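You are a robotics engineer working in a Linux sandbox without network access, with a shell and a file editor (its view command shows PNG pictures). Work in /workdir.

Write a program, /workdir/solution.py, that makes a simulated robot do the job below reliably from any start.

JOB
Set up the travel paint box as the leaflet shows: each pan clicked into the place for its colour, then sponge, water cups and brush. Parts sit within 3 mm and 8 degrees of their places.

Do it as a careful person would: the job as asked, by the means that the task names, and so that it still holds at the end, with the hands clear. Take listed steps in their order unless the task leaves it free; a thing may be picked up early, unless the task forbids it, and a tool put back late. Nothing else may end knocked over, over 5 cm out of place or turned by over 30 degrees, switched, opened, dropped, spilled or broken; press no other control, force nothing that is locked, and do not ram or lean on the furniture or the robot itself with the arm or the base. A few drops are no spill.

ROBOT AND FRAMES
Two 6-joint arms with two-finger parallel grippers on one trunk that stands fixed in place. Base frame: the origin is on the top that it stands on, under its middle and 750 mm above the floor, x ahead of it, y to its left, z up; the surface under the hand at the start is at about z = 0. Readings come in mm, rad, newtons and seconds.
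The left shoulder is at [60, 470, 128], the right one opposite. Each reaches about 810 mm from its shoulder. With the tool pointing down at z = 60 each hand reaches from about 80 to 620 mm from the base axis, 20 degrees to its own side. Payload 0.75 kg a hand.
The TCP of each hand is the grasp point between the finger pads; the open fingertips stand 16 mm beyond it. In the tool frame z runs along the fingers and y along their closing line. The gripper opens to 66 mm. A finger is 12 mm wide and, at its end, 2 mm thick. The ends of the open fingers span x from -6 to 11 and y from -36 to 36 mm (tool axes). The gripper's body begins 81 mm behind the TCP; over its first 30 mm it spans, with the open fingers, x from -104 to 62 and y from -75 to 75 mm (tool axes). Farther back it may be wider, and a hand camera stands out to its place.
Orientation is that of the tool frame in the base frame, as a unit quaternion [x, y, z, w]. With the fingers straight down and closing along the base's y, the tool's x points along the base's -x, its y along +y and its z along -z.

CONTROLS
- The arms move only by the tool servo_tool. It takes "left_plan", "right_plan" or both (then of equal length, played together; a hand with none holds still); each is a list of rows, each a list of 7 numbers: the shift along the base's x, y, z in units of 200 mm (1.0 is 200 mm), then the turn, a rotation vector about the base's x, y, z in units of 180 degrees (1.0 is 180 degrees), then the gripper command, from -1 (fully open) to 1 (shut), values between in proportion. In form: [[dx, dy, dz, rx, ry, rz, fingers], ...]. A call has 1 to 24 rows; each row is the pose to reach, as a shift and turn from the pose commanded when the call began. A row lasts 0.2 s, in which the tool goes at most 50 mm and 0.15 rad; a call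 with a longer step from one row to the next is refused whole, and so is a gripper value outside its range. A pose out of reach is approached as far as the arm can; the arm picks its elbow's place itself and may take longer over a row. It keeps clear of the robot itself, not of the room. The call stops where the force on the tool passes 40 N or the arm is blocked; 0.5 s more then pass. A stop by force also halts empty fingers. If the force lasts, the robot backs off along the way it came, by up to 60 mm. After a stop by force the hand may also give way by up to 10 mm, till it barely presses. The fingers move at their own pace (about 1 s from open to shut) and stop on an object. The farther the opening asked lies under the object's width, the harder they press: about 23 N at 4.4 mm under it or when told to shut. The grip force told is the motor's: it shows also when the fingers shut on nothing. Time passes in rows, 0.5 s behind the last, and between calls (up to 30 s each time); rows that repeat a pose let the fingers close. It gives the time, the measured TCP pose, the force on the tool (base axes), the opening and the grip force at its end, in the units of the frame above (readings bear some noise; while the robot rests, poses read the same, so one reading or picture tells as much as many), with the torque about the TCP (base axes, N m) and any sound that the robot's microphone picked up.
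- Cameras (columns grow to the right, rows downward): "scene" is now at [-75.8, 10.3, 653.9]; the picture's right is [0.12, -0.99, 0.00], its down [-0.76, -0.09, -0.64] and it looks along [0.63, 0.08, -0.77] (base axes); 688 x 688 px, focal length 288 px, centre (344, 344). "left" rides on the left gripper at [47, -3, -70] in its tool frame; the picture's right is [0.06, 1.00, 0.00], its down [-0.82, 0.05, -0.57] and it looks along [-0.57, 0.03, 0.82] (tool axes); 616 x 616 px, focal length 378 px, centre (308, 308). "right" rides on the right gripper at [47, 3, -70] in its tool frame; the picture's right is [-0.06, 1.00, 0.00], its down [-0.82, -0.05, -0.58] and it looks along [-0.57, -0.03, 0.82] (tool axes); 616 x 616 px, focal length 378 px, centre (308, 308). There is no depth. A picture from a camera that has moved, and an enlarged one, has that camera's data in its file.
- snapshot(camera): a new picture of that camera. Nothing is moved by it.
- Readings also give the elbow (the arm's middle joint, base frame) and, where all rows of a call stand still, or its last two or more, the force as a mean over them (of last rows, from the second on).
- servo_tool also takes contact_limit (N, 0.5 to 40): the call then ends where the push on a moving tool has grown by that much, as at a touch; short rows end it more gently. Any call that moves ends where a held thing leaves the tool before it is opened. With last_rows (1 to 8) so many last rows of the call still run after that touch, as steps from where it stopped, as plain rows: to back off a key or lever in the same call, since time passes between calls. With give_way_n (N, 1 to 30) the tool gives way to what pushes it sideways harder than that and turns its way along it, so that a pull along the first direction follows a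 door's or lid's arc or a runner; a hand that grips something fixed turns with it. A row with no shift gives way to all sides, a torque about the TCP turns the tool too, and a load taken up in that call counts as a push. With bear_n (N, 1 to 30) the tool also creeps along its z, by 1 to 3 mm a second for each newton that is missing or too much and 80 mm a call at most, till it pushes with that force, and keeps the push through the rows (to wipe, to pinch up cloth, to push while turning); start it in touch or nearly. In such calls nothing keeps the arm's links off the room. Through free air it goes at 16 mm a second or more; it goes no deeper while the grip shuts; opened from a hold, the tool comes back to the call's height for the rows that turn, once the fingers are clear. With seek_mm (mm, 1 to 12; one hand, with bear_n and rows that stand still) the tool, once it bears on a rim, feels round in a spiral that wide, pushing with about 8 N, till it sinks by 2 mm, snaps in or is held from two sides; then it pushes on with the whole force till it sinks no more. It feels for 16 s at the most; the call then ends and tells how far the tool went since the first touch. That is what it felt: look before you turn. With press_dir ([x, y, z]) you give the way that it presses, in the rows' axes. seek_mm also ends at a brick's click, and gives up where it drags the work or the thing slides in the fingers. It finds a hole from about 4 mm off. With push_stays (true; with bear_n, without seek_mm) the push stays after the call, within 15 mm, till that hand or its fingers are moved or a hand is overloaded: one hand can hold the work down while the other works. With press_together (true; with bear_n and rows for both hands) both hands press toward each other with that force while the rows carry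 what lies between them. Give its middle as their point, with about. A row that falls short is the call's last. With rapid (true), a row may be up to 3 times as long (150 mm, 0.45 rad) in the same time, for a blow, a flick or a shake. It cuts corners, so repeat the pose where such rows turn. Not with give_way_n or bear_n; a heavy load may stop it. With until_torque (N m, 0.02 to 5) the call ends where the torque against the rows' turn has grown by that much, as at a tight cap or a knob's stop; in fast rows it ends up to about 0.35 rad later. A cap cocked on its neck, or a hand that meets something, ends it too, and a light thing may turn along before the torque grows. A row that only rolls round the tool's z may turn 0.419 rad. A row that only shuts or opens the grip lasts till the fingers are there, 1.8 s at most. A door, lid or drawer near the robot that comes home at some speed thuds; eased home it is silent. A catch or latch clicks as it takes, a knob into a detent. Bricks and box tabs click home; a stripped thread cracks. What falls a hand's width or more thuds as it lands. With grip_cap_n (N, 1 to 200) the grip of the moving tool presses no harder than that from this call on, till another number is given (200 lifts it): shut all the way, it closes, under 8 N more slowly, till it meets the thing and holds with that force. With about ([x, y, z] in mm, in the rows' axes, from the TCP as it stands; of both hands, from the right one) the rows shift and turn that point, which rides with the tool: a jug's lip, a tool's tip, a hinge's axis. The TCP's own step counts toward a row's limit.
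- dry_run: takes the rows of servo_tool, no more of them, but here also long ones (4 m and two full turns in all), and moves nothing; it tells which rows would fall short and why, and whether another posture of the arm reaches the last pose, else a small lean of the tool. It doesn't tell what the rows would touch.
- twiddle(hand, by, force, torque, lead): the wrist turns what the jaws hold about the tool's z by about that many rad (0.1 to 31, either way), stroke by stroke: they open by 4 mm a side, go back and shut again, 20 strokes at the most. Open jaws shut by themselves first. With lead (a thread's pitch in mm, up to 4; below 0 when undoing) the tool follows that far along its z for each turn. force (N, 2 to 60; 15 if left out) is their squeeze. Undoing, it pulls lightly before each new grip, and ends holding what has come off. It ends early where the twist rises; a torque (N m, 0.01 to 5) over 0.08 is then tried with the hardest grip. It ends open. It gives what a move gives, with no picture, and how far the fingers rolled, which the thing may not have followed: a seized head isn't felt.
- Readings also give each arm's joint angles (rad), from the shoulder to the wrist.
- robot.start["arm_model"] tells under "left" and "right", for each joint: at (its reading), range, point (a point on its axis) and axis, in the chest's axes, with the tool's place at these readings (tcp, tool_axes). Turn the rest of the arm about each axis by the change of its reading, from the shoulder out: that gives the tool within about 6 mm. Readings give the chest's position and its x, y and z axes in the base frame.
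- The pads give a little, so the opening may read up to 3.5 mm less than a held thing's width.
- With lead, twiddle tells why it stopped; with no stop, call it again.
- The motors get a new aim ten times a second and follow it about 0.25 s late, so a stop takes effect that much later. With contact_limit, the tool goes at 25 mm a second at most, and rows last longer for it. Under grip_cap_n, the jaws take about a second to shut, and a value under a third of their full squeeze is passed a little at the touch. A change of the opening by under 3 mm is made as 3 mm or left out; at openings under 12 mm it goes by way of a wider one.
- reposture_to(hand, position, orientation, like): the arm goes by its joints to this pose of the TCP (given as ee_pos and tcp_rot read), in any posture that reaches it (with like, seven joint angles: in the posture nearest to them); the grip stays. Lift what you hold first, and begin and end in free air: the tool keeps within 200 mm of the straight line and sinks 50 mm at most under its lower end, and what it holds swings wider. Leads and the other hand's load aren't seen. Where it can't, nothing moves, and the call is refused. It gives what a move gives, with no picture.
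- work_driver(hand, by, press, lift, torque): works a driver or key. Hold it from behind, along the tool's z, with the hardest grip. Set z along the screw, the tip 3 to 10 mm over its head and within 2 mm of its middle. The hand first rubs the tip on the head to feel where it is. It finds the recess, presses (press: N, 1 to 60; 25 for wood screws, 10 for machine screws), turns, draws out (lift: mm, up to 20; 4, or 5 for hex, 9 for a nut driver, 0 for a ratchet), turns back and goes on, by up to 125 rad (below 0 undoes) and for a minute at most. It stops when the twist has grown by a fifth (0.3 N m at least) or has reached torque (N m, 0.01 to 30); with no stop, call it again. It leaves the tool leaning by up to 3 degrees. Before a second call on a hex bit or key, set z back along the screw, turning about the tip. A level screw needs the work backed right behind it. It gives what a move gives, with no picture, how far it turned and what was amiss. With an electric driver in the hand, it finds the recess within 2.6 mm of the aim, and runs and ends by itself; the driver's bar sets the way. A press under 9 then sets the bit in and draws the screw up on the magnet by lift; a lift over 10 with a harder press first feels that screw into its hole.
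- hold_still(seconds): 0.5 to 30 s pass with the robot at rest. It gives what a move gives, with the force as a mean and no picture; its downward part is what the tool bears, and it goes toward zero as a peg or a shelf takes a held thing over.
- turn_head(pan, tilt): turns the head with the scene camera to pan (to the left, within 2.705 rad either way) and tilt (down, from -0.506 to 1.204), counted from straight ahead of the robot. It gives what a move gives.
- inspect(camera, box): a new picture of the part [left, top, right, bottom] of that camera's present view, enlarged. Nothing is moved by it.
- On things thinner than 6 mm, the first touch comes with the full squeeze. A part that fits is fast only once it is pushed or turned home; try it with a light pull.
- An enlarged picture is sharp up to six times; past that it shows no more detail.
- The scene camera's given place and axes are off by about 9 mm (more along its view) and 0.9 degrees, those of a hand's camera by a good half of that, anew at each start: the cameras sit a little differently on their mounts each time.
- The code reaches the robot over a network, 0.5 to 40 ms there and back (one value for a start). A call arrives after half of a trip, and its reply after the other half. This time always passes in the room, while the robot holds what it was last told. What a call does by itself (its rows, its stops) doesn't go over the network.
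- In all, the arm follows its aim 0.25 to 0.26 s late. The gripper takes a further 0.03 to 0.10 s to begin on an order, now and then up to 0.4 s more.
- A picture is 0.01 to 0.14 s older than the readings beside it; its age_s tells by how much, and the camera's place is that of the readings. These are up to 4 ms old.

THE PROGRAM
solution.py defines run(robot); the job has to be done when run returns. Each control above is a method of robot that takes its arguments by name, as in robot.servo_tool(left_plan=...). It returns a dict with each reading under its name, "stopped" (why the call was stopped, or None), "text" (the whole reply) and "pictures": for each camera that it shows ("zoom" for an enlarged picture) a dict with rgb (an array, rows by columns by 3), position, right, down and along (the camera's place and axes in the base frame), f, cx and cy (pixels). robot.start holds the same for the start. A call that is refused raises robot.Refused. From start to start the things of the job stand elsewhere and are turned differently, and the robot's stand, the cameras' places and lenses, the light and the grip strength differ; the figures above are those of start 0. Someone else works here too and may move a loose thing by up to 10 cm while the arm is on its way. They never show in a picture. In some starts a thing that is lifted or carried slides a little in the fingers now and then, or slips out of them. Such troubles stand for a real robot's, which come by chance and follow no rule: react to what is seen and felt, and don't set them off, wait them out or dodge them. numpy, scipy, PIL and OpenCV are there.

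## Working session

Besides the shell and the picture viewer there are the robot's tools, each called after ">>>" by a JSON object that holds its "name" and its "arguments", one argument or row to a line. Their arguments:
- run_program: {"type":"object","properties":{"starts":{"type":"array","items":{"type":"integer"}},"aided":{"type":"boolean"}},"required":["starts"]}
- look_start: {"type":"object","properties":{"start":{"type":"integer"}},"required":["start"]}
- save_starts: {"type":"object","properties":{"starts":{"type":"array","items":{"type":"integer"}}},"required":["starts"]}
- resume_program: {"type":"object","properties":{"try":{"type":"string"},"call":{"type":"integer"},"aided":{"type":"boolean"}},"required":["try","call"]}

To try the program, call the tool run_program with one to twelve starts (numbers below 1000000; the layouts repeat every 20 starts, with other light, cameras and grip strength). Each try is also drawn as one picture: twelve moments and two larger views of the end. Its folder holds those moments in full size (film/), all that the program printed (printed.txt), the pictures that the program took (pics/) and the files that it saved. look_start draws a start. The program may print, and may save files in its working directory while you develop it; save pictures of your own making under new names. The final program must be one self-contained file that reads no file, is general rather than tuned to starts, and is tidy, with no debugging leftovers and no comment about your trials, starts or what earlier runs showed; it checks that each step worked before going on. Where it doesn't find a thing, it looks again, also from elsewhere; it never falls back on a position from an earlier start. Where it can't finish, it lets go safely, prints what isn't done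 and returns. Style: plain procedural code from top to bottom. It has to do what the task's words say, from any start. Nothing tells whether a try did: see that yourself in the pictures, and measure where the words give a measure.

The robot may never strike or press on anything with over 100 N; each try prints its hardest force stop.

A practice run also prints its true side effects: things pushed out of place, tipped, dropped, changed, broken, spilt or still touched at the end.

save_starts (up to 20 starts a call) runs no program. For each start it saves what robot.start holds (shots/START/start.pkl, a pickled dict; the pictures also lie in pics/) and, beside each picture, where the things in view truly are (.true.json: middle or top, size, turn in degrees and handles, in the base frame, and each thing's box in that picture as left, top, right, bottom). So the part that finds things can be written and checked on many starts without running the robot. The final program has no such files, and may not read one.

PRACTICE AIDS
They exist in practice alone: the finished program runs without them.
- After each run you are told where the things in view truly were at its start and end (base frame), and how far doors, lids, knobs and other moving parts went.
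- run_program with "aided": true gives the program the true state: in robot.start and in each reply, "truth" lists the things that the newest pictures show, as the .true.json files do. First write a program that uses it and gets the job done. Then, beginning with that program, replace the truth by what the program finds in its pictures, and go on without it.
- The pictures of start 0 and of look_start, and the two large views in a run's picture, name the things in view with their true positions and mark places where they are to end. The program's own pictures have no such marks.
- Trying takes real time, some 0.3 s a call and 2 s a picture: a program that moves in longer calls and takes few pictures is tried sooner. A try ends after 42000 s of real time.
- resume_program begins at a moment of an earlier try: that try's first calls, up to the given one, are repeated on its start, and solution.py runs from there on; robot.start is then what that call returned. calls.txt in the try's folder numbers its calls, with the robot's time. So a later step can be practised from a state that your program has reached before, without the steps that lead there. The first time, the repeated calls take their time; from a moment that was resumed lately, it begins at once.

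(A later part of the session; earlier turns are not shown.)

```bash
cd /workdir && cat build.sh && wc -l src/*.py && cat src/p1_geom.py src/p2_models.py
```

```text
#!/bin/bash
cd /workdir; cat src/p[0-9]*.py > core.py; cat core.py $1 > solution.py
  133 src/p1_geom.py
  150 src/p2_models.py
  192 src/p3_vision.py
  135 src/p4_motion.py
  113 src/p5_calibrate.py
  114 src/p6_world.py
  154 src/p7_seeing.py
  158 src/p8_planning.py
 1149 total
import numpy as np
import cv2
from scipy.ndimage import gaussian_filter1d
from scipy.optimize import least_squares, linear_sum_assignment
from scipy.sparse import csr_matrix
from scipy.spatial import ConvexHull
from scipy.spatial.transform import Rotation

SIDE = {"left": 1, "right": -1}
EX, EY, EZ = np.eye(3)
DOWN = np.diag([-1.0, 1.0, -1.0])


# ---------------------------------------------------------------- geometry

def turn(vector):
    return Rotation.from_rotvec(np.asarray(vector, float)).as_matrix()


def turn_vector(R):
    return Rotation.from_matrix(R).as_rotvec()


def pose(R=None, p=(0, 0, 0)):
    T = np.eye(4)
    T[:3, 3] = p
    if R is not None:
        T[:3, :3] = R
    return T


def inverse(T):
    return pose(T[:3, :3].T, -T[:3, :3].T @ T[:3, 3])


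def apply(T, X):
    return np.asarray(X, float) @ T[:3, :3].T + T[:3, 3]


def shifted(T, d):
    return T + pose(p=d) - np.eye(4)


def nudged(T, x):
    """T shifted by x[:3] and turned about its own origin by x[3:]."""
    return pose(turn(x[3:]) @ T[:3, :3], T[:3, 3] + x[:3])


def difference(A, B):
    """The shift and turn that take pose B to pose A."""
    return np.r_[A[:3, 3] - B[:3, 3], turn_vector(A[:3, :3] @ B[:3, :3].T)]


def is_near(A, B, mm, rad):
    d = difference(A, B)
    return np.linalg.norm(d[:3]) < mm and np.linalg.norm(d[3:]) < rad


def unit(v):
    return v / (np.linalg.norm(v, axis=-1, keepdims=True) + 1e-12)


def corners(low, high):
    return np.array([(x, y, z) for x in (low[0], high[0]) for y in (low[1], high[1])
                     for z in (low[2], high[2])], float)


def spins(count):
    return [turn(a * EZ) for a in np.arange(count) * 2 * np.pi / count]


def prism(radius, low, high, sides=12):
    return np.array([R @ (radius, 0, z) for R in spins(sides) for z in (low, high)])


def solid(points):
    """The convex hull of points as planes: inside is where all are negative."""
    return np.unique(ConvexHull(points).equations.round(6), axis=0)


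def moved_solid(T, planes):
    normals = planes[:, :3] @ T[:3, :3].T
    return np.c_[normals, planes[:, 3] - normals @ T[:3, 3]]


def clearance(planes, X):
    """How far the points X are outside a solid, at least; negative inside."""
    return (planes[:, :3] @ X.reshape(-1, 3).T + planes[:, 3:]).max(0).reshape(X.shape[:-1])


def hides(planes, eye, X):
    """Which of the points X the solid hides from the eye."""
    start = planes[:, :3] @ eye + planes[:, 3]
    rate = (X - eye) @ planes[:, :3].T + 1e-9
    t = -start / rate
    enter = np.where(rate < 0, t, 0).max(1)
    leave = np.where(rate > 0, t, 1).min(1)
    return (np.minimum(leave, 1) - enter) * np.linalg.norm(X - eye, axis=1) > 0.3


# ---------------------------------------------------------------- the arms' kinematics

def forward(hand, q):
    """Tool pose and Jacobian at the six joint angles q."""
    s = SIDE[hand]
    links = ((60, 470 * s, 128), (0, 0, 0), (59.55, 0, 300), (0, 0, 0), (0, 0, 300), (0, 0, 0))
    R, p, axes, points = np.eye(3), np.zeros(3), np.zeros((6, 3)), np.zeros((6, 3))
    for j in range(6):
        p = p + R @ links[j]
        c, n = np.cos(q[j]), np.sin(q[j])
        if j in (1, 2, 4):
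            axes[j], R = R[:, 1], R @ ((c, 0, n), (0, 1, 0), (-n, 0, c))
        else:
            axes[j], R = -s * R[:, 2], R @ ((c, s * n, 0), (-s * n, c, 0), (0, 0, 1))
        points[j] = p
    p = p + 199.8 * R[:, 2]
    return pose(R, p), np.hstack([np.cross(axes, p - points), axes]).T


def backward(hand, T):
    """Joint angles (elbow up, wrist bent down) for one or many tool poses T; NaN where out of reach."""
    s = SIDE[hand]
    x, y, z = np.moveaxis(T[..., :3, 3] - 199.8 * T[..., :3, 2] - (60, 470 * s, 128), -1, 0)
    upper, fore, crook, far = np.hypot(59.55, 300), 300, np.arctan2(59.55, 300), np.sqrt(x ** 2 + y ** 2 + z ** 2)
    far = np.where((far > 60) & (far < upper + fore), far, np.nan)
    lean = np.arctan2(np.hypot(x, y), z) - np.arccos((upper ** 2 + far ** 2 - fore ** 2) / (2 * upper * far))
    bend = np.pi - np.arccos((upper ** 2 + fore ** 2 - far ** 2) / (2 * upper * fore))
    azimuth, pitch = np.arctan2(y, x), lean + bend
    out, side = (np.stack([np.cos(a), np.sin(a), 0 * a], -1) for a in (azimuth, azimuth + np.pi / 2))
    along = np.sin(pitch)[..., None] * out + np.cos(pitch)[..., None] * EZ
    W = np.stack([np.cross(side, along), side, along], -2) @ T[..., :3, :3]
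    return np.stack([-s * azimuth, lean - crook, bend + crook, -s * np.arctan2(W[..., 1, 2], W[..., 0, 2]),
                     np.arccos(np.clip(W[..., 2, 2], -1, 1)), -s * np.arctan2(W[..., 2, 1], -W[..., 2, 0])], -1)


# ---------------------------------------------------------------- what the things look like
# A model is a table of short edge pieces. Its columns: place, piece vector, the way to the
# brighter side (zero if unknown), the normals of the two faces that meet there, and its sort.

MARKING, OUTLINE, RIB, GROOVE, CREASE = range(5)
NONE = np.zeros(3)


def line(a, b, sort, face=EZ, other=None, bright=NONE, spacing=3.0):
    a, b = np.array(a, float), np.array(b, float)
    n = max(1, int(round(np.linalg.norm(b - a) / spacing)))
    rest = np.r_[(b - a) / n, bright, face, face if other is None else other, sort]
    return np.c_[a + np.outer((np.arange(n) + 0.5) / n, b - a), np.tile(rest, (n, 1))]


def circle(centre, radius, sort, pieces, face=(0, 1), bright=(0, 0)):
    """A circle round z. The face's normal and the brighter side are given as (outward, upward)."""
    ways = [np.array([np.cos(a), np.sin(a), 0]) for a in np.linspace(0, 2 * np.pi, pieces + 1)]
    return np.vstack([line(centre + radius * a, centre + radius * b, sort, face[0] * a + face[1] * EZ,
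                           bright=bright[0] * a + bright[1] * EZ, spacing=9) for a, b in zip(ways, ways[1:])])


def block_model(size, sort, rounding=0.0, spacing=3.0):
    """The twelve edges of a block; a rounded edge is made of three."""
    half, rows = np.array(size) / 2, []
    bounds = np.linspace(0, np.pi / 2, 4 if rounding else 2)
    for i in range(3):
        along, u, v = np.roll(np.eye(3), -i, 0)
        for a, b in ((u, v), (u, -v), (-u, v), (-u, -v)):
            faces = np.outer(np.cos(bounds), a) + np.outer(np.sin(bounds), b)
            for face, other in zip(faces, faces[1:]):
                middle = (a + b) * (half - rounding) + rounding * unit(face + other)
                rows.append(line(middle - 0.93 * along * half, middle + 0.93 * along * half,
                                 sort, face, other, spacing=spacing))
    return np.vstack(rows)


def round_model(profile, facets, spacing=3.0):
    """The outline of a body turned about z, from its (radius, z) profile, bottom to top."""
    rows, step = [], 2 * np.pi / facets
    path = np.array([(0, profile[0][1])] + list(profile) + [(0, profile[-1][1])], float)
    slopes = unit(np.diff(path, axis=0))
    for angle in np.arange(facets) * step:
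        def at(r, z, a):
            return np.array([r * np.cos(angle + a), r * np.sin(angle + a), z])

        def normal(i, a):
            return at(slopes[i, 1], -slopes[i, 0], a)

        for i in (1, len(path) - 2):
            rows.append(line(at(*path[i], -step / 2), at(*path[i], step / 2), OUTLINE,
                             normal(i - 1, 0), normal(i, 0), spacing=9))
        for i in np.nonzero(np.diff(path[:, 1]) > 3)[0]:
            rows.append(line(at(*path[i], 0), at(*path[i + 1], 0), OUTLINE,
                             normal(i, -step / 2), normal(i, step / 2), spacing=spacing))
    return np.vstack(rows)


def block_patches(size, faces):
    """Points on these faces of a block, each with its normal; they miss the writing on a pan's label."""
    inner = np.array([(x, y, z) for x in (-0.6, 0, 0.6) for y in (-0.85, -0.72, 0.72, 0.85) for z in (-0.1, 0.1, 0.3)])
    return np.unique([np.r_[np.where(face, face, p) * size / 2, face] for face in faces for p in inner], axis=0)


def round_patches(rings):
    """Points on rings round z, each ring given as radius, height and the (outward, upward) normal."""
    return np.array([np.r_[R @ (r, 0, z), R @ (out, 0, up)] for r, z, out, up in rings for R in spins(12)])


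def pan_model(white):
    """A white body with paint sunk into its top and a label round it; both hardly show on the white pan."""
    half = np.array((9.5, 15, 6))
    rows = [block_model((19, 30, 11.9), OUTLINE)] + white * [block_model((18.5, 29.6, 11.5), CREASE)]
    for out, along in ((EX, EY), (-EX, EY), (EY, EX), (-EY, EX)):
        a, b = (out - along) * half + 1.2 * along, (out + along) * half - 1.2 * along
        if white:
            rows.append(line(a + 5.45 * EZ - 1.15 * out, b + 5.45 * EZ - 1.15 * out, GROOVE, EZ, 0.6 * EZ - 0.8 * out))
        else:
            rows.append(line(a + 6 * EZ - out, b + 6 * EZ - out, MARKING, bright=out))
            rows += [line(a + z * EZ, b + z * EZ, MARKING, out, bright=np.sign(z) * EZ) for z in (-3.0, 4.05)]
    return np.vstack(rows)


def sponge_model():
    return np.vstack([block_model((16.1, 76.4, 20), OUTLINE, 1.8, 4), block_model((15.6, 75.2, 19.6), CREASE, 0, 4)])


def cup_model():
    return np.vstack([round_model([(17, -13.85), (17.1, 11.75), (17.55, 11.75), (17.55, 13.85)], 36),
                      circle(13.85 * EZ, 15.35, MARKING, 36, bright=(1, 0))])


def brush_model():
    """The brush along z, with its bristles up. But for its ferrule, it is darker than what lies behind."""
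    profile = [(3.8, -71), (4.2, -45), (4.35, -8), (4.1, 22), (3.2, 48.5), (3.2, 54), (2.5, 60), (0.2, 71)]
    outline = round_model(profile, 18, 4)
    dark = np.abs(outline[:, 2:3] - 35) > 13.5
    outline[:, 6:9] = dark * unit(outline[:, 9:12] + outline[:, 12:15])
    return np.vstack([outline, circle(22 * EZ, 4.1, MARKING, 12, (1, 0), (0, 1)),
                      circle(48.5 * EZ, 3.2, MARKING, 12, (1, 0), (0, -1))])


def finger_model(gap):
    rows = []
    for s in (1, -1):
        tip_out, back, tip_in, tip_far, inner = (np.array(P) * (1, s, 1) + (0, s * gap / 2, 0) for P in (
            (9, 1.45, 16), (14.9, 15.3, -14.6), (9, -0.1, 16), (-1, -0.1, 16), (-12.1, 3, -14.6)))
        for p, q, bright, n in ((tip_out, back, EX, 12), (tip_in, tip_far, -s * EY, 8), (tip_far, inner, -s * EY, 12)):
            rows.append(line(p + 0.08 * (q - p), q + 0.08 * (p - q), MARKING, -EZ, bright=bright,
                             spacing=0.84 * np.linalg.norm(q - p) / n))
    return np.vstack(rows)


def hand_points():
    """Points all over a shut hand in its tool frame, each with the side to which it opens."""
    sections = np.array([(-81, -36, 28, 3, 42), (-14.6, -12.1, 14.9, 3, 15.3), (16, -1, 9, 0, 1.6)]).T
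    rows = []
    for z in (16, 13, 10, 6, 1, -6, -14.6, -30, -50, -81):
        x0, x1, y0, y1 = (np.interp(z, sections[0], column) for column in sections[1:])
        rows += [(x, s * y, z, s) for x in (x0, (x0 + x1) / 2, x1) for y in (y0, y1) for s in (1, -1)]
    rows += [(x, y, -81, 0) for x in (-104, 62) for y in np.linspace(-75, 75, 9)]
    rows += [(x, y, -81, 0) for x in (-70, -35, 0, 30) for y in (-75, 75)]
    rows += [(x, y, -115, 0) for x in (-104, 62) for y in (-75, 75)]
    rows += [(x, y, z, 0) for x, z in ((64, -58), (77, -77)) for y in (-24, 0, 24)]
    return np.array(rows + [(*p, 0) for p in prism(50, -240, -170, 6)])


def box_model():
    """The ridges of the box. Its frame: the middle of its floor, at the height of the pockets' ribs."""
    rows = []
    for s in (1, -1):
        for i in range(7):
            y = 4.3 + 23 * (i - 3)
            rows.append(line((s * 13.6, y, 0), (s * 40.8, y, 0), RIB, spacing=4))
        for x in (10.5, 43.9):
            rows.append(line((s * x, -64.8, 0.3), (s * x, 73.2, 0.3), RIB, spacing=4))
        rows.append(line((-35.5, 95 + s * 9.8, 2.9), (35.5, 95 + s * 9.8, 2.9), RIB, spacing=4))
        rows.append(line((s * 39.9, 88, 2.9), (s * 39.9, 102, 2.9), RIB))
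        rows.append(circle(np.array([s * 27.2, -93.35, 2.15]), 19, RIB, 28))
        rows.append(line((s * 60.5, -113, 9.15), (s * 60.5, 113, 9.15), RIB, spacing=6))
        rows.append(line((-54, s * 118.9, 9.15), (54, s * 118.9, 9.15), RIB, spacing=5))
    return np.vstack(rows)


HAND = hand_points()
TIP = np.array([4.0, 0, 16])
BOX_MODEL = box_model()
RIB_LEVEL = 18.0
```

```bash
cd /workdir && cat src/p3_vision.py src/p4_motion.py src/p5_calibrate.py
```

```text
# ---------------------------------------------------------------- fitting models to pictures

def camera_pose(picture):
    axes = np.c_[picture["right"], picture["down"], picture["along"]]
    return pose(Rotation.from_matrix(axes).as_matrix(), picture["position"])


def make_view(picture, T, solids=()):
    """A picture with the pose of its camera and the solids that may hide things in it."""
    return {"rgb": np.asarray(picture["rgb"], np.float32), "T": T, "f": picture["f"],
            "c": np.array([picture["cx"], picture["cy"]]) - 0.5, "solids": list(solids)}


def project(view, X):
    local = (X - view["T"][:3, 3]) @ view["T"][:3, :3]
    return local[..., :2] / np.maximum(local[..., 2:], 1) * view["f"] + view["c"]


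def rays(view, u):
    flat = (np.asarray(u, float) - view["c"]) / view["f"]
    return np.concatenate([flat, np.ones_like(flat[..., :1])], -1) @ view["T"][:3, :3].T


def on_level(view, u, z):
    """Where the rays through the pixels u meet the height z."""
    eye, ray = view["T"][:3, 3], rays(view, u)
    return eye + ray * (z - eye[2]) / np.minimum(ray[..., 2:], -1e-3)


def sample(image, u, blank=0):
    flat = np.clip(u, -9999, 9999).reshape(len(u), -1, 2).astype(np.float32)
    values = cv2.remap(image, flat[..., 0], flat[..., 1], cv2.INTER_LINEAR, borderValue=(blank,) * 3)
    return values.reshape(u.shape[:-1] + image.shape[2:])


def in_sight(view, X, margin=3):
    u = project(view, X)
    seen = ((u > margin) & (u < np.array(view["rgb"].shape[1::-1]) - 1 - margin)).all(1)
    for planes in view["solids"]:
        seen &= ~hides(planes, view["T"][:3, 3], X)
    return seen


def facing(model, eyes):
    """Which edge pieces show from the eyes (given in the model's frame)."""
    to_eye = unit(eyes[..., None, :] - model[:, :3])
    a, b = (to_eye * model[:, 9:12]).sum(-1), (to_eye * model[:, 12:15]).sum(-1)
    return np.where(model[:, 15] == OUTLINE, a * b < 0, np.minimum(a, b) > 0.22)


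def match_edges(view, model, T, reach):
    """Seeks each visible edge piece of the model within reach (mm) across itself.

    Gives the pieces' places, the planes through the eye in which the picture shows them,
    how strongly it shows them (0 to 1), and their lengths as seen."""
    eye = view["T"][:3, 3]
    model = model[facing(model, apply(inverse(T), eye))]
    model = model[in_sight(view, apply(T, model[:, :3]))]
    X = apply(T, model[:, :3])
    if len(X) < 6:
        return X[:0], X[:0], np.zeros(0), np.zeros(0)
    u = project(view, X)
    scale = view["f"] / ((X - eye) @ view["T"][:3, 2])
    along = project(view, X + model[:, 3:6] @ T[:3, :3].T) - u
    across = unit(along[:, ::-1] * (1, -1))
    to_bright = ((project(view, X + model[:, 6:9] @ T[:3, :3].T) - u) * across).sum(1)
    across[to_bright < 0] *= -1
    pixel = 1 / np.median(scale)
    step = max(min(0.5 * pixel, 0.2), reach / 14)
    edge_blur, rib_blur = max(0.8 * pixel, 0.12 * reach) / step, max(0.8, pixel) / step
    is_rib = model[:, 15] == RIB
    n = int(reach / step + 3 * (rib_blur if is_rib.any() else edge_blur)) + 2
    offsets = np.arange(-n, n + 1) * step
    grid = (u[:, None, None] + (across * scale[:, None])[:, None, None] * offsets[:, None, None]
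            + along[:, None, None] * np.linspace(-0.4, 0.4, 5)[:, None])
    profile = sample(view["rgb"], grid, np.nan).mean(2)
    level = gaussian_filter1d(profile, 2 * edge_blur, axis=1, truncate=2, mode="nearest")
    level = np.nanmean(np.nan_to_num(level[:, n - 1:n + 2], nan=99), axis=(1, 2))[:, None] + 20
    slope = gaussian_filter1d(profile, edge_blur, order=1, axis=1, truncate=3) * (2.5 * edge_blur)
    signed = np.abs(model[:, 6:9]).any(1)[:, None]
    response = np.where(signed, (slope.mean(2) + slope.max(2)) / 2, np.sqrt((slope ** 2).mean(2)) * 1.2)
    thin = max(0.25, 0.9 * pixel) / step
    for sort, blur, gain in ((RIB, rib_blur, -4), (GROOVE, thin, 12), (CREASE, 1.5 * thin, -10)):
        chosen = model[:, 15] == sort
        if chosen.any():
            ridge = gain * blur ** 2 * gaussian_filter1d(profile[chosen].mean(2), blur, order=2, axis=1, truncate=3.5)
            response[chosen] = np.maximum(ridge, 1.5 * response[chosen]) if sort == CREASE else ridge
    response = np.nan_to_num(response / level)
    low, mid, high = response[:, :-2], response[:, 1:-1], response[:, 2:]
    offsets = offsets[1:-1]
    strength = np.clip(mid, 0, None) ** 2 / (mid ** 2 + 0.08 ** 2)
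    strength *= (mid >= low) & (mid > high) & (np.abs(offsets) <= reach)
    best = np.arange(len(u)), np.argmax(strength * (1 + 0.3 * np.tanh(mid)) / (1 + (offsets / reach) ** 2), 1)
    low, mid, high = low[best], mid[best], high[best]
    shift = offsets[best[1]] + step * np.clip((low - high) / (2 * (low - 2 * mid + high) - 1e-9), -1, 1)
    found = u + across * (shift * scale)[:, None]
    planes = unit(np.cross(rays(view, found), rays(view, found + along)))
    return X, planes, strength[best], np.linalg.norm(along, axis=1) / scale


def fit_model(view, model, T, reaches, prior=None, spread=(30, 30, 30, 1, 1, 1)):
    """Refines the pose T of a model, held to the prior within spread (mm and rad).

    Gives the pose, the share of the visible edge length that fits, and that length."""
    eye, prior, spread = view["T"][:3, 3], T if prior is None else prior, np.array(spread, float)
    pixel = np.linalg.norm(T[:3, 3] - eye) / view["f"]
    for reach in reaches:
        reach = max(reach, 1.5 * pixel)
        X, planes, strength, length = match_edges(view, model, T, reach)
        if len(X) == 0:
            return T, 0.0, 0.0
        local = apply(inverse(T), X)
        for noise in (reach / 2, reach / 3, reach / 5):
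            X = apply(T, local)
            miss = ((X - eye) * planes).sum(1)
            J = np.c_[planes, np.cross(X - T[:3, 3], planes)]
            weight = strength * length / (noise ** 2 + miss ** 2) / 6
            H = (J.T * weight) @ J + np.diag(spread ** -2)
            T = nudged(T, -np.linalg.solve(H, J.T @ (weight * miss) + difference(T, prior) / spread ** 2))
    miss = ((apply(T, local) - eye) * planes).sum(1)
    fits = strength * np.exp(-0.5 * (miss / max(0.3, 0.6 * pixel)) ** 2)
    return T, (fits * length).sum() / length.sum(), length.sum()


def edge_maps(view, centre, cell, half):
    """Edge strength round centre on a coarse grid: 16 signed and 8 unsigned directions."""
    eye = view["T"][:3, 3]
    far, z = np.linalg.norm(centre - eye), unit(centre - eye)
    x = unit(np.cross(view["T"][:3, 1], z))
    R = np.c_[x, np.cross(z, x), z]
    fine = (np.arange(4 * (2 * half + 1)) - 4 * half - 1.5) * cell / 4
    X = centre + fine[None, :, None] * R[:, 0] + fine[:, None, None] * R[:, 1]
    image = cv2.GaussianBlur(sample(view["rgb"], project(view, X), np.nan), (0, 0), 0.85)
    level = cv2.blur(np.nan_to_num(image.mean(2), nan=99), (5, 5))[..., None] + 20
    gx, gy = (np.nan_to_num(cv2.Sobel(image, cv2.CV_32F, *d) / level) * 0.35 for d in ((1, 0), (0, 1)))
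    total = (gx ** 2 + gy ** 2).sum(2) + 1e-6
    maps = np.zeros((24, 2 * half + 1, 2 * half + 1), np.float32)
    for k in range(8):
        g = gx * np.float32(np.cos(k * np.pi / 8)) + gy * np.float32(np.sin(k * np.pi / 8))
        power = (g ** 2).sum(2)
        strength = power / (power + 3 * 0.08 ** 2) * (power / total) ** 3
        rising = g.sum(2) > 0
        for i, m in ((k, strength * rising), (k + 8, strength * ~rising), (k + 16, strength)):
            wide = 0.6 * cv2.dilate(m, np.ones((8, 8))) + 0.4 * cv2.dilate(m, np.ones((4, 4)))
            maps[i] = wide[2::4, 2::4]
    return maps, R, far


def propose(view, model, turns, centre, radius, cell, count):
    """The poses within radius of centre, as seen, in which the model best meets the edges."""
    own = int(1.2 * np.linalg.norm(model[:, :3], axis=1).max() / cell) + 1
    free = int(np.ceil(radius / cell))
    maps, R, far = edge_maps(view, centre, cell, own + free)
    local = np.einsum("ji,hjk->hik", R, turns).astype(np.float32)
    h, k = np.nonzero(facing(model, -far * local[:, 2]))
    X, D, B = (np.einsum("nij,nj->ni", local[h], model[k, i:i + 3].astype(np.float32)) for i in (0, 3, 6))
    u = X[:, :2] * far / (far + X[:, 2:])
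    D, B = (V[:, :2] - V[:, 2:] * u / far for V in (D, B))
    across = D[:, ::-1] * (1, -1)
    across[(across * B).sum(1) < 0] *= -1
    way = np.round(np.arctan2(across[:, 1], across[:, 0]) * 8 / np.pi).astype(int) % 16
    way = np.where(np.abs(B).any(1), way, 16 + way % 8)
    at = np.clip(np.round(u / cell).astype(int) + own, 0, 2 * own)
    used, column = np.unique(np.ravel_multi_index((way, at[:, 1], at[:, 0]), (24, 2 * own + 1, 2 * own + 1)),
                             return_inverse=True)
    windows = np.lib.stride_tricks.sliding_window_view(maps - 0.4, (2 * free + 1,) * 2, axis=(1, 2))
    windows = windows[np.unravel_index(used, windows.shape[:3])].reshape(len(used), -1)
    lengths = csr_matrix((np.linalg.norm(D, axis=1).astype(np.float32), (h, column)), (len(turns), len(used)))
    scores = lengths @ windows
    shifts = (np.stack(np.unravel_index(scores.argmax(1), (2 * free + 1,) * 2), 1) - free) * cell
    poses = []
    for i in np.argsort(-scores.max(1))[:40 * count]:
        T = pose(turns[i], centre + R[:, 1] * shifts[i, 0] + R[:, 0] * shifts[i, 1])
        if all(np.linalg.norm(T[:3, 3] - P[:3, 3]) > 3 * cell or T[:3, 2] @ P[:3, 2] < 0.93
               or abs(T[:3, 1] @ P[:3, 1]) < 0.96 for P in poses):
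            poses.append(T)
        if len(poses) == count:
            break
    return poses


def turn_grid(spins, step=15):
    """Orientations: z axes all over the sphere, each with so many spins in half a turn."""
    turns = []
    for tilt in np.radians(np.arange(0, 181, step)):
        ways = max(1, int(round(360 * np.sin(tilt) / step)))
        for way in np.arange(ways) * 2 * np.pi / ways:
            lean = turn(way * EZ) @ turn(tilt * EY)
            turns += [lean @ turn(a * EZ) for a in np.arange(spins) * np.pi / spins]
    return np.array(turns)


# ---------------------------------------------------------------- moving the arms
# "Read" angles are those that the motors tell; true poses are corrected by the calibration.
# The aim is the pose last commanded; the joints trail it by their friction and their load.

LOWEST = np.array([-3.0, -1.78, 0.45, -3.0, 0.3, -3.0])
HIGHEST = np.array([3.0, 1.18, 3.0, 3.0, 2.15, 3.0])
COMPLIANCE = np.array([7, 4, 4, 12, 9, 60]) / 1000


def read_pose(cell, hand):
    reply = cell["reply"]
    return pose(Rotation.from_quat(reply[hand + "_tcp_rot"]).as_matrix(), reply[hand + "_ee_pos"])


def read_angles(cell, hand):
    """The joint angles, refined by the tool pose, which reads finer than they do."""
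    q = np.delete(np.array(cell["reply"][hand + "_joint angles"], float), 2)
    now, J = forward(hand, q)
    weight = np.array([1, 1, 1, 200, 200, 200])
    J = J * weight[:, None]
    return q + np.linalg.solve(J.T @ J + 25 * np.eye(6), J.T @ (difference(read_pose(cell, hand), now) * weight))


def weight_torques(hand, q):
    """The torque (N m) that the arm's own weight puts on each joint."""
    T, J = forward(hand, q)
    torques = -0.9 * (J[2] + np.cross(J[3:].T, -110 * T[:3, 2])[:, 2])
    fore = 0.45 * 300 * np.sin(q[1] + q[2])
    torques[1:3] += fore + 1.2 * (59.55 * np.cos(q[1]) + 300 * np.sin(q[1])), fore
    return torques * 0.00981


def true_pose(cell, hand):
    q, errors = read_angles(cell, hand), cell[hand]["errors"]
    return forward(hand, q + errors[:6] + errors[6:12] * weight_torques(hand, q))[0]


def angles_for(cell, hand, T):
    """The read angles at which the tool truly has the pose T; None if it can't."""
    q, errors = backward(hand, T), cell[hand]["errors"]
    q = q - errors[:6] - errors[6:12] * weight_torques(hand, q)
    return q if (q > LOWEST).all() and (q < HIGHEST).all() else None


def lag(hand, q, ways):
    """How far the aim must lead the joints that last moved in these ways (+1 or -1)."""
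    load = weight_torques(hand, q)[1]
    return (np.array([0, -3.5 - 2.45 * load, -8, 0, 0, 0])
            + ways * (4, 12 + 1.1 * abs(load), 9.5, 4, 5, 5)) / 1000


def send(cell, control, **arguments):
    reply = getattr(cell["robot"], control)(**arguments)
    cell["reply"] = reply
    cell["snaps"] += "snap" in str(reply.get("heard"))
    return reply


def reset_aim(cell, hand):
    """Goes by the joints to where the tool is, after which the aim is known."""
    T = cell[hand]["aim"] = read_pose(cell, hand)
    send(cell, "reposture_to", hand=hand, position=T[:3, 3].tolist(), like=list(cell["reply"][hand + "_joint angles"]),
         orientation=Rotation.from_matrix(T[:3, :3]).as_quat().tolist())


def play(cell, hand, aims, hold=0, **options):
    """Runs the aim through these joint angles. Where that is stopped, the hand rises and False is returned."""
    arm = cell[hand]
    poses = []
    for a, b in zip([backward(hand, arm["aim"])] + list(aims), aims):
        step = difference(forward(hand, b)[0], forward(hand, a)[0])
        n = int(max(np.linalg.norm(step[:3]) / 46, np.linalg.norm(step[3:]) / 0.135)) + 1
        poses += [forward(hand, a + (b - a) * (i + 1) / n)[0] for i in range(n)]
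    poses += poses[-1:] * hold
    for first in range(0, len(poses), 24):
        part = poses[first:first + 24]
        rows = [(difference(T, arm["aim"]) / (200, 200, 200, np.pi, np.pi, np.pi)).tolist() + [arm["grip"]]
                for T in part]
        arm["aim"] = part[-1]
        if send(cell, "servo_tool", **{hand + "_plan": rows}, **options)["stopped"]:
            send(cell, "servo_tool", **{hand + "_plan": [[0, 0, z / 200, 0, 0, 0, arm["grip"]] for z in (15, 35, 55)]})
            reset_aim(cell, hand)
            return False
    return True


def straight(hand, q0, q1, pace=40):
    """Joint angles that take the tool in a straight line between two postures."""
    A, B = forward(hand, q0)[0], forward(hand, q1)[0]
    n = int(max(np.linalg.norm(B[:3, 3] - A[:3, 3]) / pace, np.abs(q1 - q0).max() * 300 / pace)) + 1
    path = []
    for t in np.arange(1, n + 1) / n:
        between = (1 - t) * q0 + t * q1
        z = unit((1 - t) * A[:3, 2] + t * B[:3, 2])
        x = unit(np.cross(EY, z))
        q = backward(hand, pose(np.c_[x, np.cross(z, x), z], (1 - t) * A[:3, 3] + t * B[:3, 3]))
        path.append(between if np.isnan(q).any() else np.r_[q[:5], between[5]])
    return path


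def follow(cell, hand, path, hold=2, **options):
    """Takes the joints along a path of read angles, leading each by its lag."""
    arm = cell[hand]
    turning, aims = read_angles(cell, hand), []
    for q in path:
        moves = np.where((q - turning) * arm["ways"] > 0, True, np.abs(q - turning) > 0.002)
        arm["ways"] = np.where(moves, np.sign(q - turning), arm["ways"])
        turning = np.where(moves, q, turning)
        aims.append(q + lag(hand, q, arm["ways"]))
    return play(cell, hand, aims, hold, **options)


def move_to(cell, hand, T, pace):
    goal = angles_for(cell, hand, T)
    return goal is not None and follow(cell, hand, straight(hand, read_angles(cell, hand), goal, pace), hold=3)


def push_down(cell, hand, q, force):
    """Bends the soft joints from the posture q so that the fingertips bear straight down with this force."""
    arm, (T, J) = cell[hand], forward(hand, q)
    torques = -force / 1000 * (J[2] + np.cross(J[3:].T, T[:3, :3] @ TIP)[:, 2])
    arm["ways"] = np.where(np.abs(torques) > 0.03 * force, np.sign(torques), arm["ways"])
    start, end = backward(hand, arm["aim"]), q + lag(hand, q, arm["ways"]) + COMPLIANCE * torques
    return play(cell, hand, np.linspace(start, end, 4)[1:], hold=2)


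def gap_of(cell, hand):
    return cell["reply"][hand + "_finger_gap"]


def set_gap(cell, hand, gap, **options):
    cell[hand]["grip"] = float(np.clip(1 - gap / 33, -1, 1))
    return play(cell, hand, [backward(hand, cell[hand]["aim"])], **options)


# ---------------------------------------------------------------- calibration
# Each arm has 18 errors: joint offsets, joint flex under weight, and its camera's place.

ERROR_SPREAD = np.r_[0.04, 0.04, 0.04, 0.04, 0.04, 0.08, [1e-6, 0.003, 0.003, 0.003, 0.003, 1e-6], 5, 5, 5, [0.012] * 3]


def mount(cell, hand):
    return nudged(cell[hand]["mount"], cell[hand]["errors"][12:])


def take_picture(cell, camera, box=None):
    if box is None:
        return cell["robot"].snapshot(camera=camera)["pictures"][camera]
    return cell["robot"].inspect(camera=camera, box=[int(v) for v in box])["pictures"]["zoom"]


def hand_view(cell, hand, solids=()):
    tool = true_pose(cell, hand)
    fingers = [solid(apply(tool, P)) for P in finger_points(cell["reply"][hand + "_finger_gap"] - 1.5)]
    return make_view(take_picture(cell, hand), tool @ mount(cell, hand), fingers + list(solids))


def refit_box(view, T, reaches=(4, 3, 2, 1, 1)):
    return fit_model(view, BOX_MODEL, T, reaches, spread=(20, 20, 20, 0.05, 0.05, 0.05))


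def find_box(view, guess, radius, wobble):
    """The box's pose as this view shows it, or None."""
    steps = np.arange(-wobble, wobble + 0.01, 0.05)
    turns = np.array([turn((a, b, c)) @ guess[:3, :3] for a in steps for b in steps for c in steps])
    starts = propose(view, BOX_MODEL, turns, guess[:3, 3], radius, 3.5, 6) + [guess]
    T = max((refit_box(view, T, (9, 7, 5, 3, 2, 1)) for T in starts), key=lambda fit: fit[1])[0]
    T, share, _ = max((refit_box(view, shifted(T, T[:3, 1] * 23 * k), (7, 5, 3, 2, 1, 1)) for k in (-1, 0, 1)),
                      key=lambda fit: fit[1])
    return T if share > 0.6 else None


def see_fingers(cell, hand, view):
    """The camera's place on the hand as the fingers in its picture tell it, or None."""
    model = finger_model(cell["reply"][hand + "_finger_gap"])
    view = dict(view, T=cell[hand]["mount"], solids=[])
    fits = [fit_model(view, model, pose(p=start), (8, 6, 4, 2, 1, 0.5, 0.5), pose(), (5, 5, 5, 0.012, 0.012, 0.012))
            for start in ((0, 0, 0), (4, 0, 0), (-4, 0, 0), (0, 4, 0), (0, -4, 0))]
    T, share, _ = max(fits, key=lambda fit: fit[1])
    return inverse(T) @ cell[hand]["mount"] if share > 0.85 else None


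def solve_errors(cell):
    """Finds the box's place and the arms' errors that explain all sightings of box and fingers."""
    def box_pose(x):
        return pose(turn(x[2] * EZ), (x[0], x[1], RIB_LEVEL))

    def misses(x):
        errors = dict(zip(SIDE, x[3:].reshape(2, 18) * ERROR_SPREAD))
        out = [x[3:]]
        for hand, q, load, box, fingers in cell["sightings"]:
            e = errors[hand]
            camera = nudged(cell[hand]["mount"], e[12:])
            seen = forward(hand, q + e[:6] + e[6:12] * load)[0] @ camera @ box
            out.append(difference(seen, box_pose(x)) / (0.5, 0.5, 0.7, 0.004, 0.004, 0.003))
            if fingers is not None:
                out.append(difference(camera @ inverse(fingers) @ pose(p=(4, 0, 12)), pose(p=(4, 0, 12)))
                           / (0.3, 0.3, 0.5, 0.012, 0.012, 0.008))
        return np.concatenate(out + [difference(box_pose(x), cell["box_guess"])[[0, 1, 5]] / (10, 10, 0.02)])

    start = np.r_[cell["box"][:2, 3], turn_vector(cell["box"][:3, :3])[2],
                  np.ravel([cell[hand]["errors"] / ERROR_SPREAD for hand in SIDE])]
    x = least_squares(misses, start, loss="soft_l1", f_scale=2, x_scale="jac", max_nfev=12).x
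    cell["box"] = box_pose(x)
    for hand, errors in zip(SIDE, x[3:].reshape(2, 18) * ERROR_SPREAD):
        cell[hand]["errors"] = errors
    return misses(x)


def viewing_pose(cell, hand, target, far, R):
    """The tool pose with the axes R whose camera has the target, so far away, above the fingers."""
    camera = pose(R) @ mount(cell, hand)
    return pose(R, target - camera[:3, 3] - far * unit(camera[:3, 2] - 0.3 * camera[:3, 1]))


def calibrate(cell, hand):
    """Looks at the empty box from postures that differ as much as they can."""
    random, postures = np.random.default_rng(0), []
    for _ in range(1500):
        R = turn(np.r_[random.uniform(-0.55, 0.55, 2), 0]) @ turn(random.uniform(-np.pi, np.pi) * EZ) @ DOWN
        T = viewing_pose(cell, hand, cell["box"][:3, 3], random.uniform(170, 290), R)
        q = angles_for(cell, hand, T)
        steep = -(T @ mount(cell, hand))[2, 2] > 0.72
        if q is not None and steep and T[2, 3] > 85 and 170 < T[0, 3] < 390 and abs(q[5]) < 2.7:
            postures.append(q)
    postures = np.array(postures)
    chosen = [postures[np.argmin(np.abs(postures[:, 3]) + np.abs(postures[:, 1:3].sum(1) + postures[:, 4] - np.pi))]]
    for _ in range(8):
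        gaps = np.linalg.norm((postures[:, None] - np.array(chosen)) * (3, 3, 2, 1.5, 1.5, 0.5), axis=2).min(1)
        chosen.append(postures[np.argmax(gaps)])
    shots, earlier = [], cell["sightings"]
    for q in sorted(chosen, key=lambda q: q[5]):
        follow(cell, hand, straight(hand, read_angles(cell, hand), q), hold=4)
        view = hand_view(cell, hand)
        shots.append((read_angles(cell, hand), view, see_fingers(cell, hand, view)))
    for search in (True, False):
        cell["sightings"], errors = list(earlier), cell[hand]["errors"]
        for q, view, fingers in shots:
            load = weight_torques(hand, q)
            camera = forward(hand, q + errors[:6] + errors[6:12] * load)[0] @ mount(cell, hand)
            guess = view["T"] @ inverse(camera) @ cell["box"]
            box, share, _ = (find_box(view, guess, 45, 0.1), 1, 0) if search else refit_box(view, guess)
            if box is not None and share > 0.6:
                cell["sightings"].append((hand, q, load, inverse(view["T"]) @ box, fingers))
        solve_errors(cell)
    return len(cell["sightings"]) - len(earlier) >= 5
```

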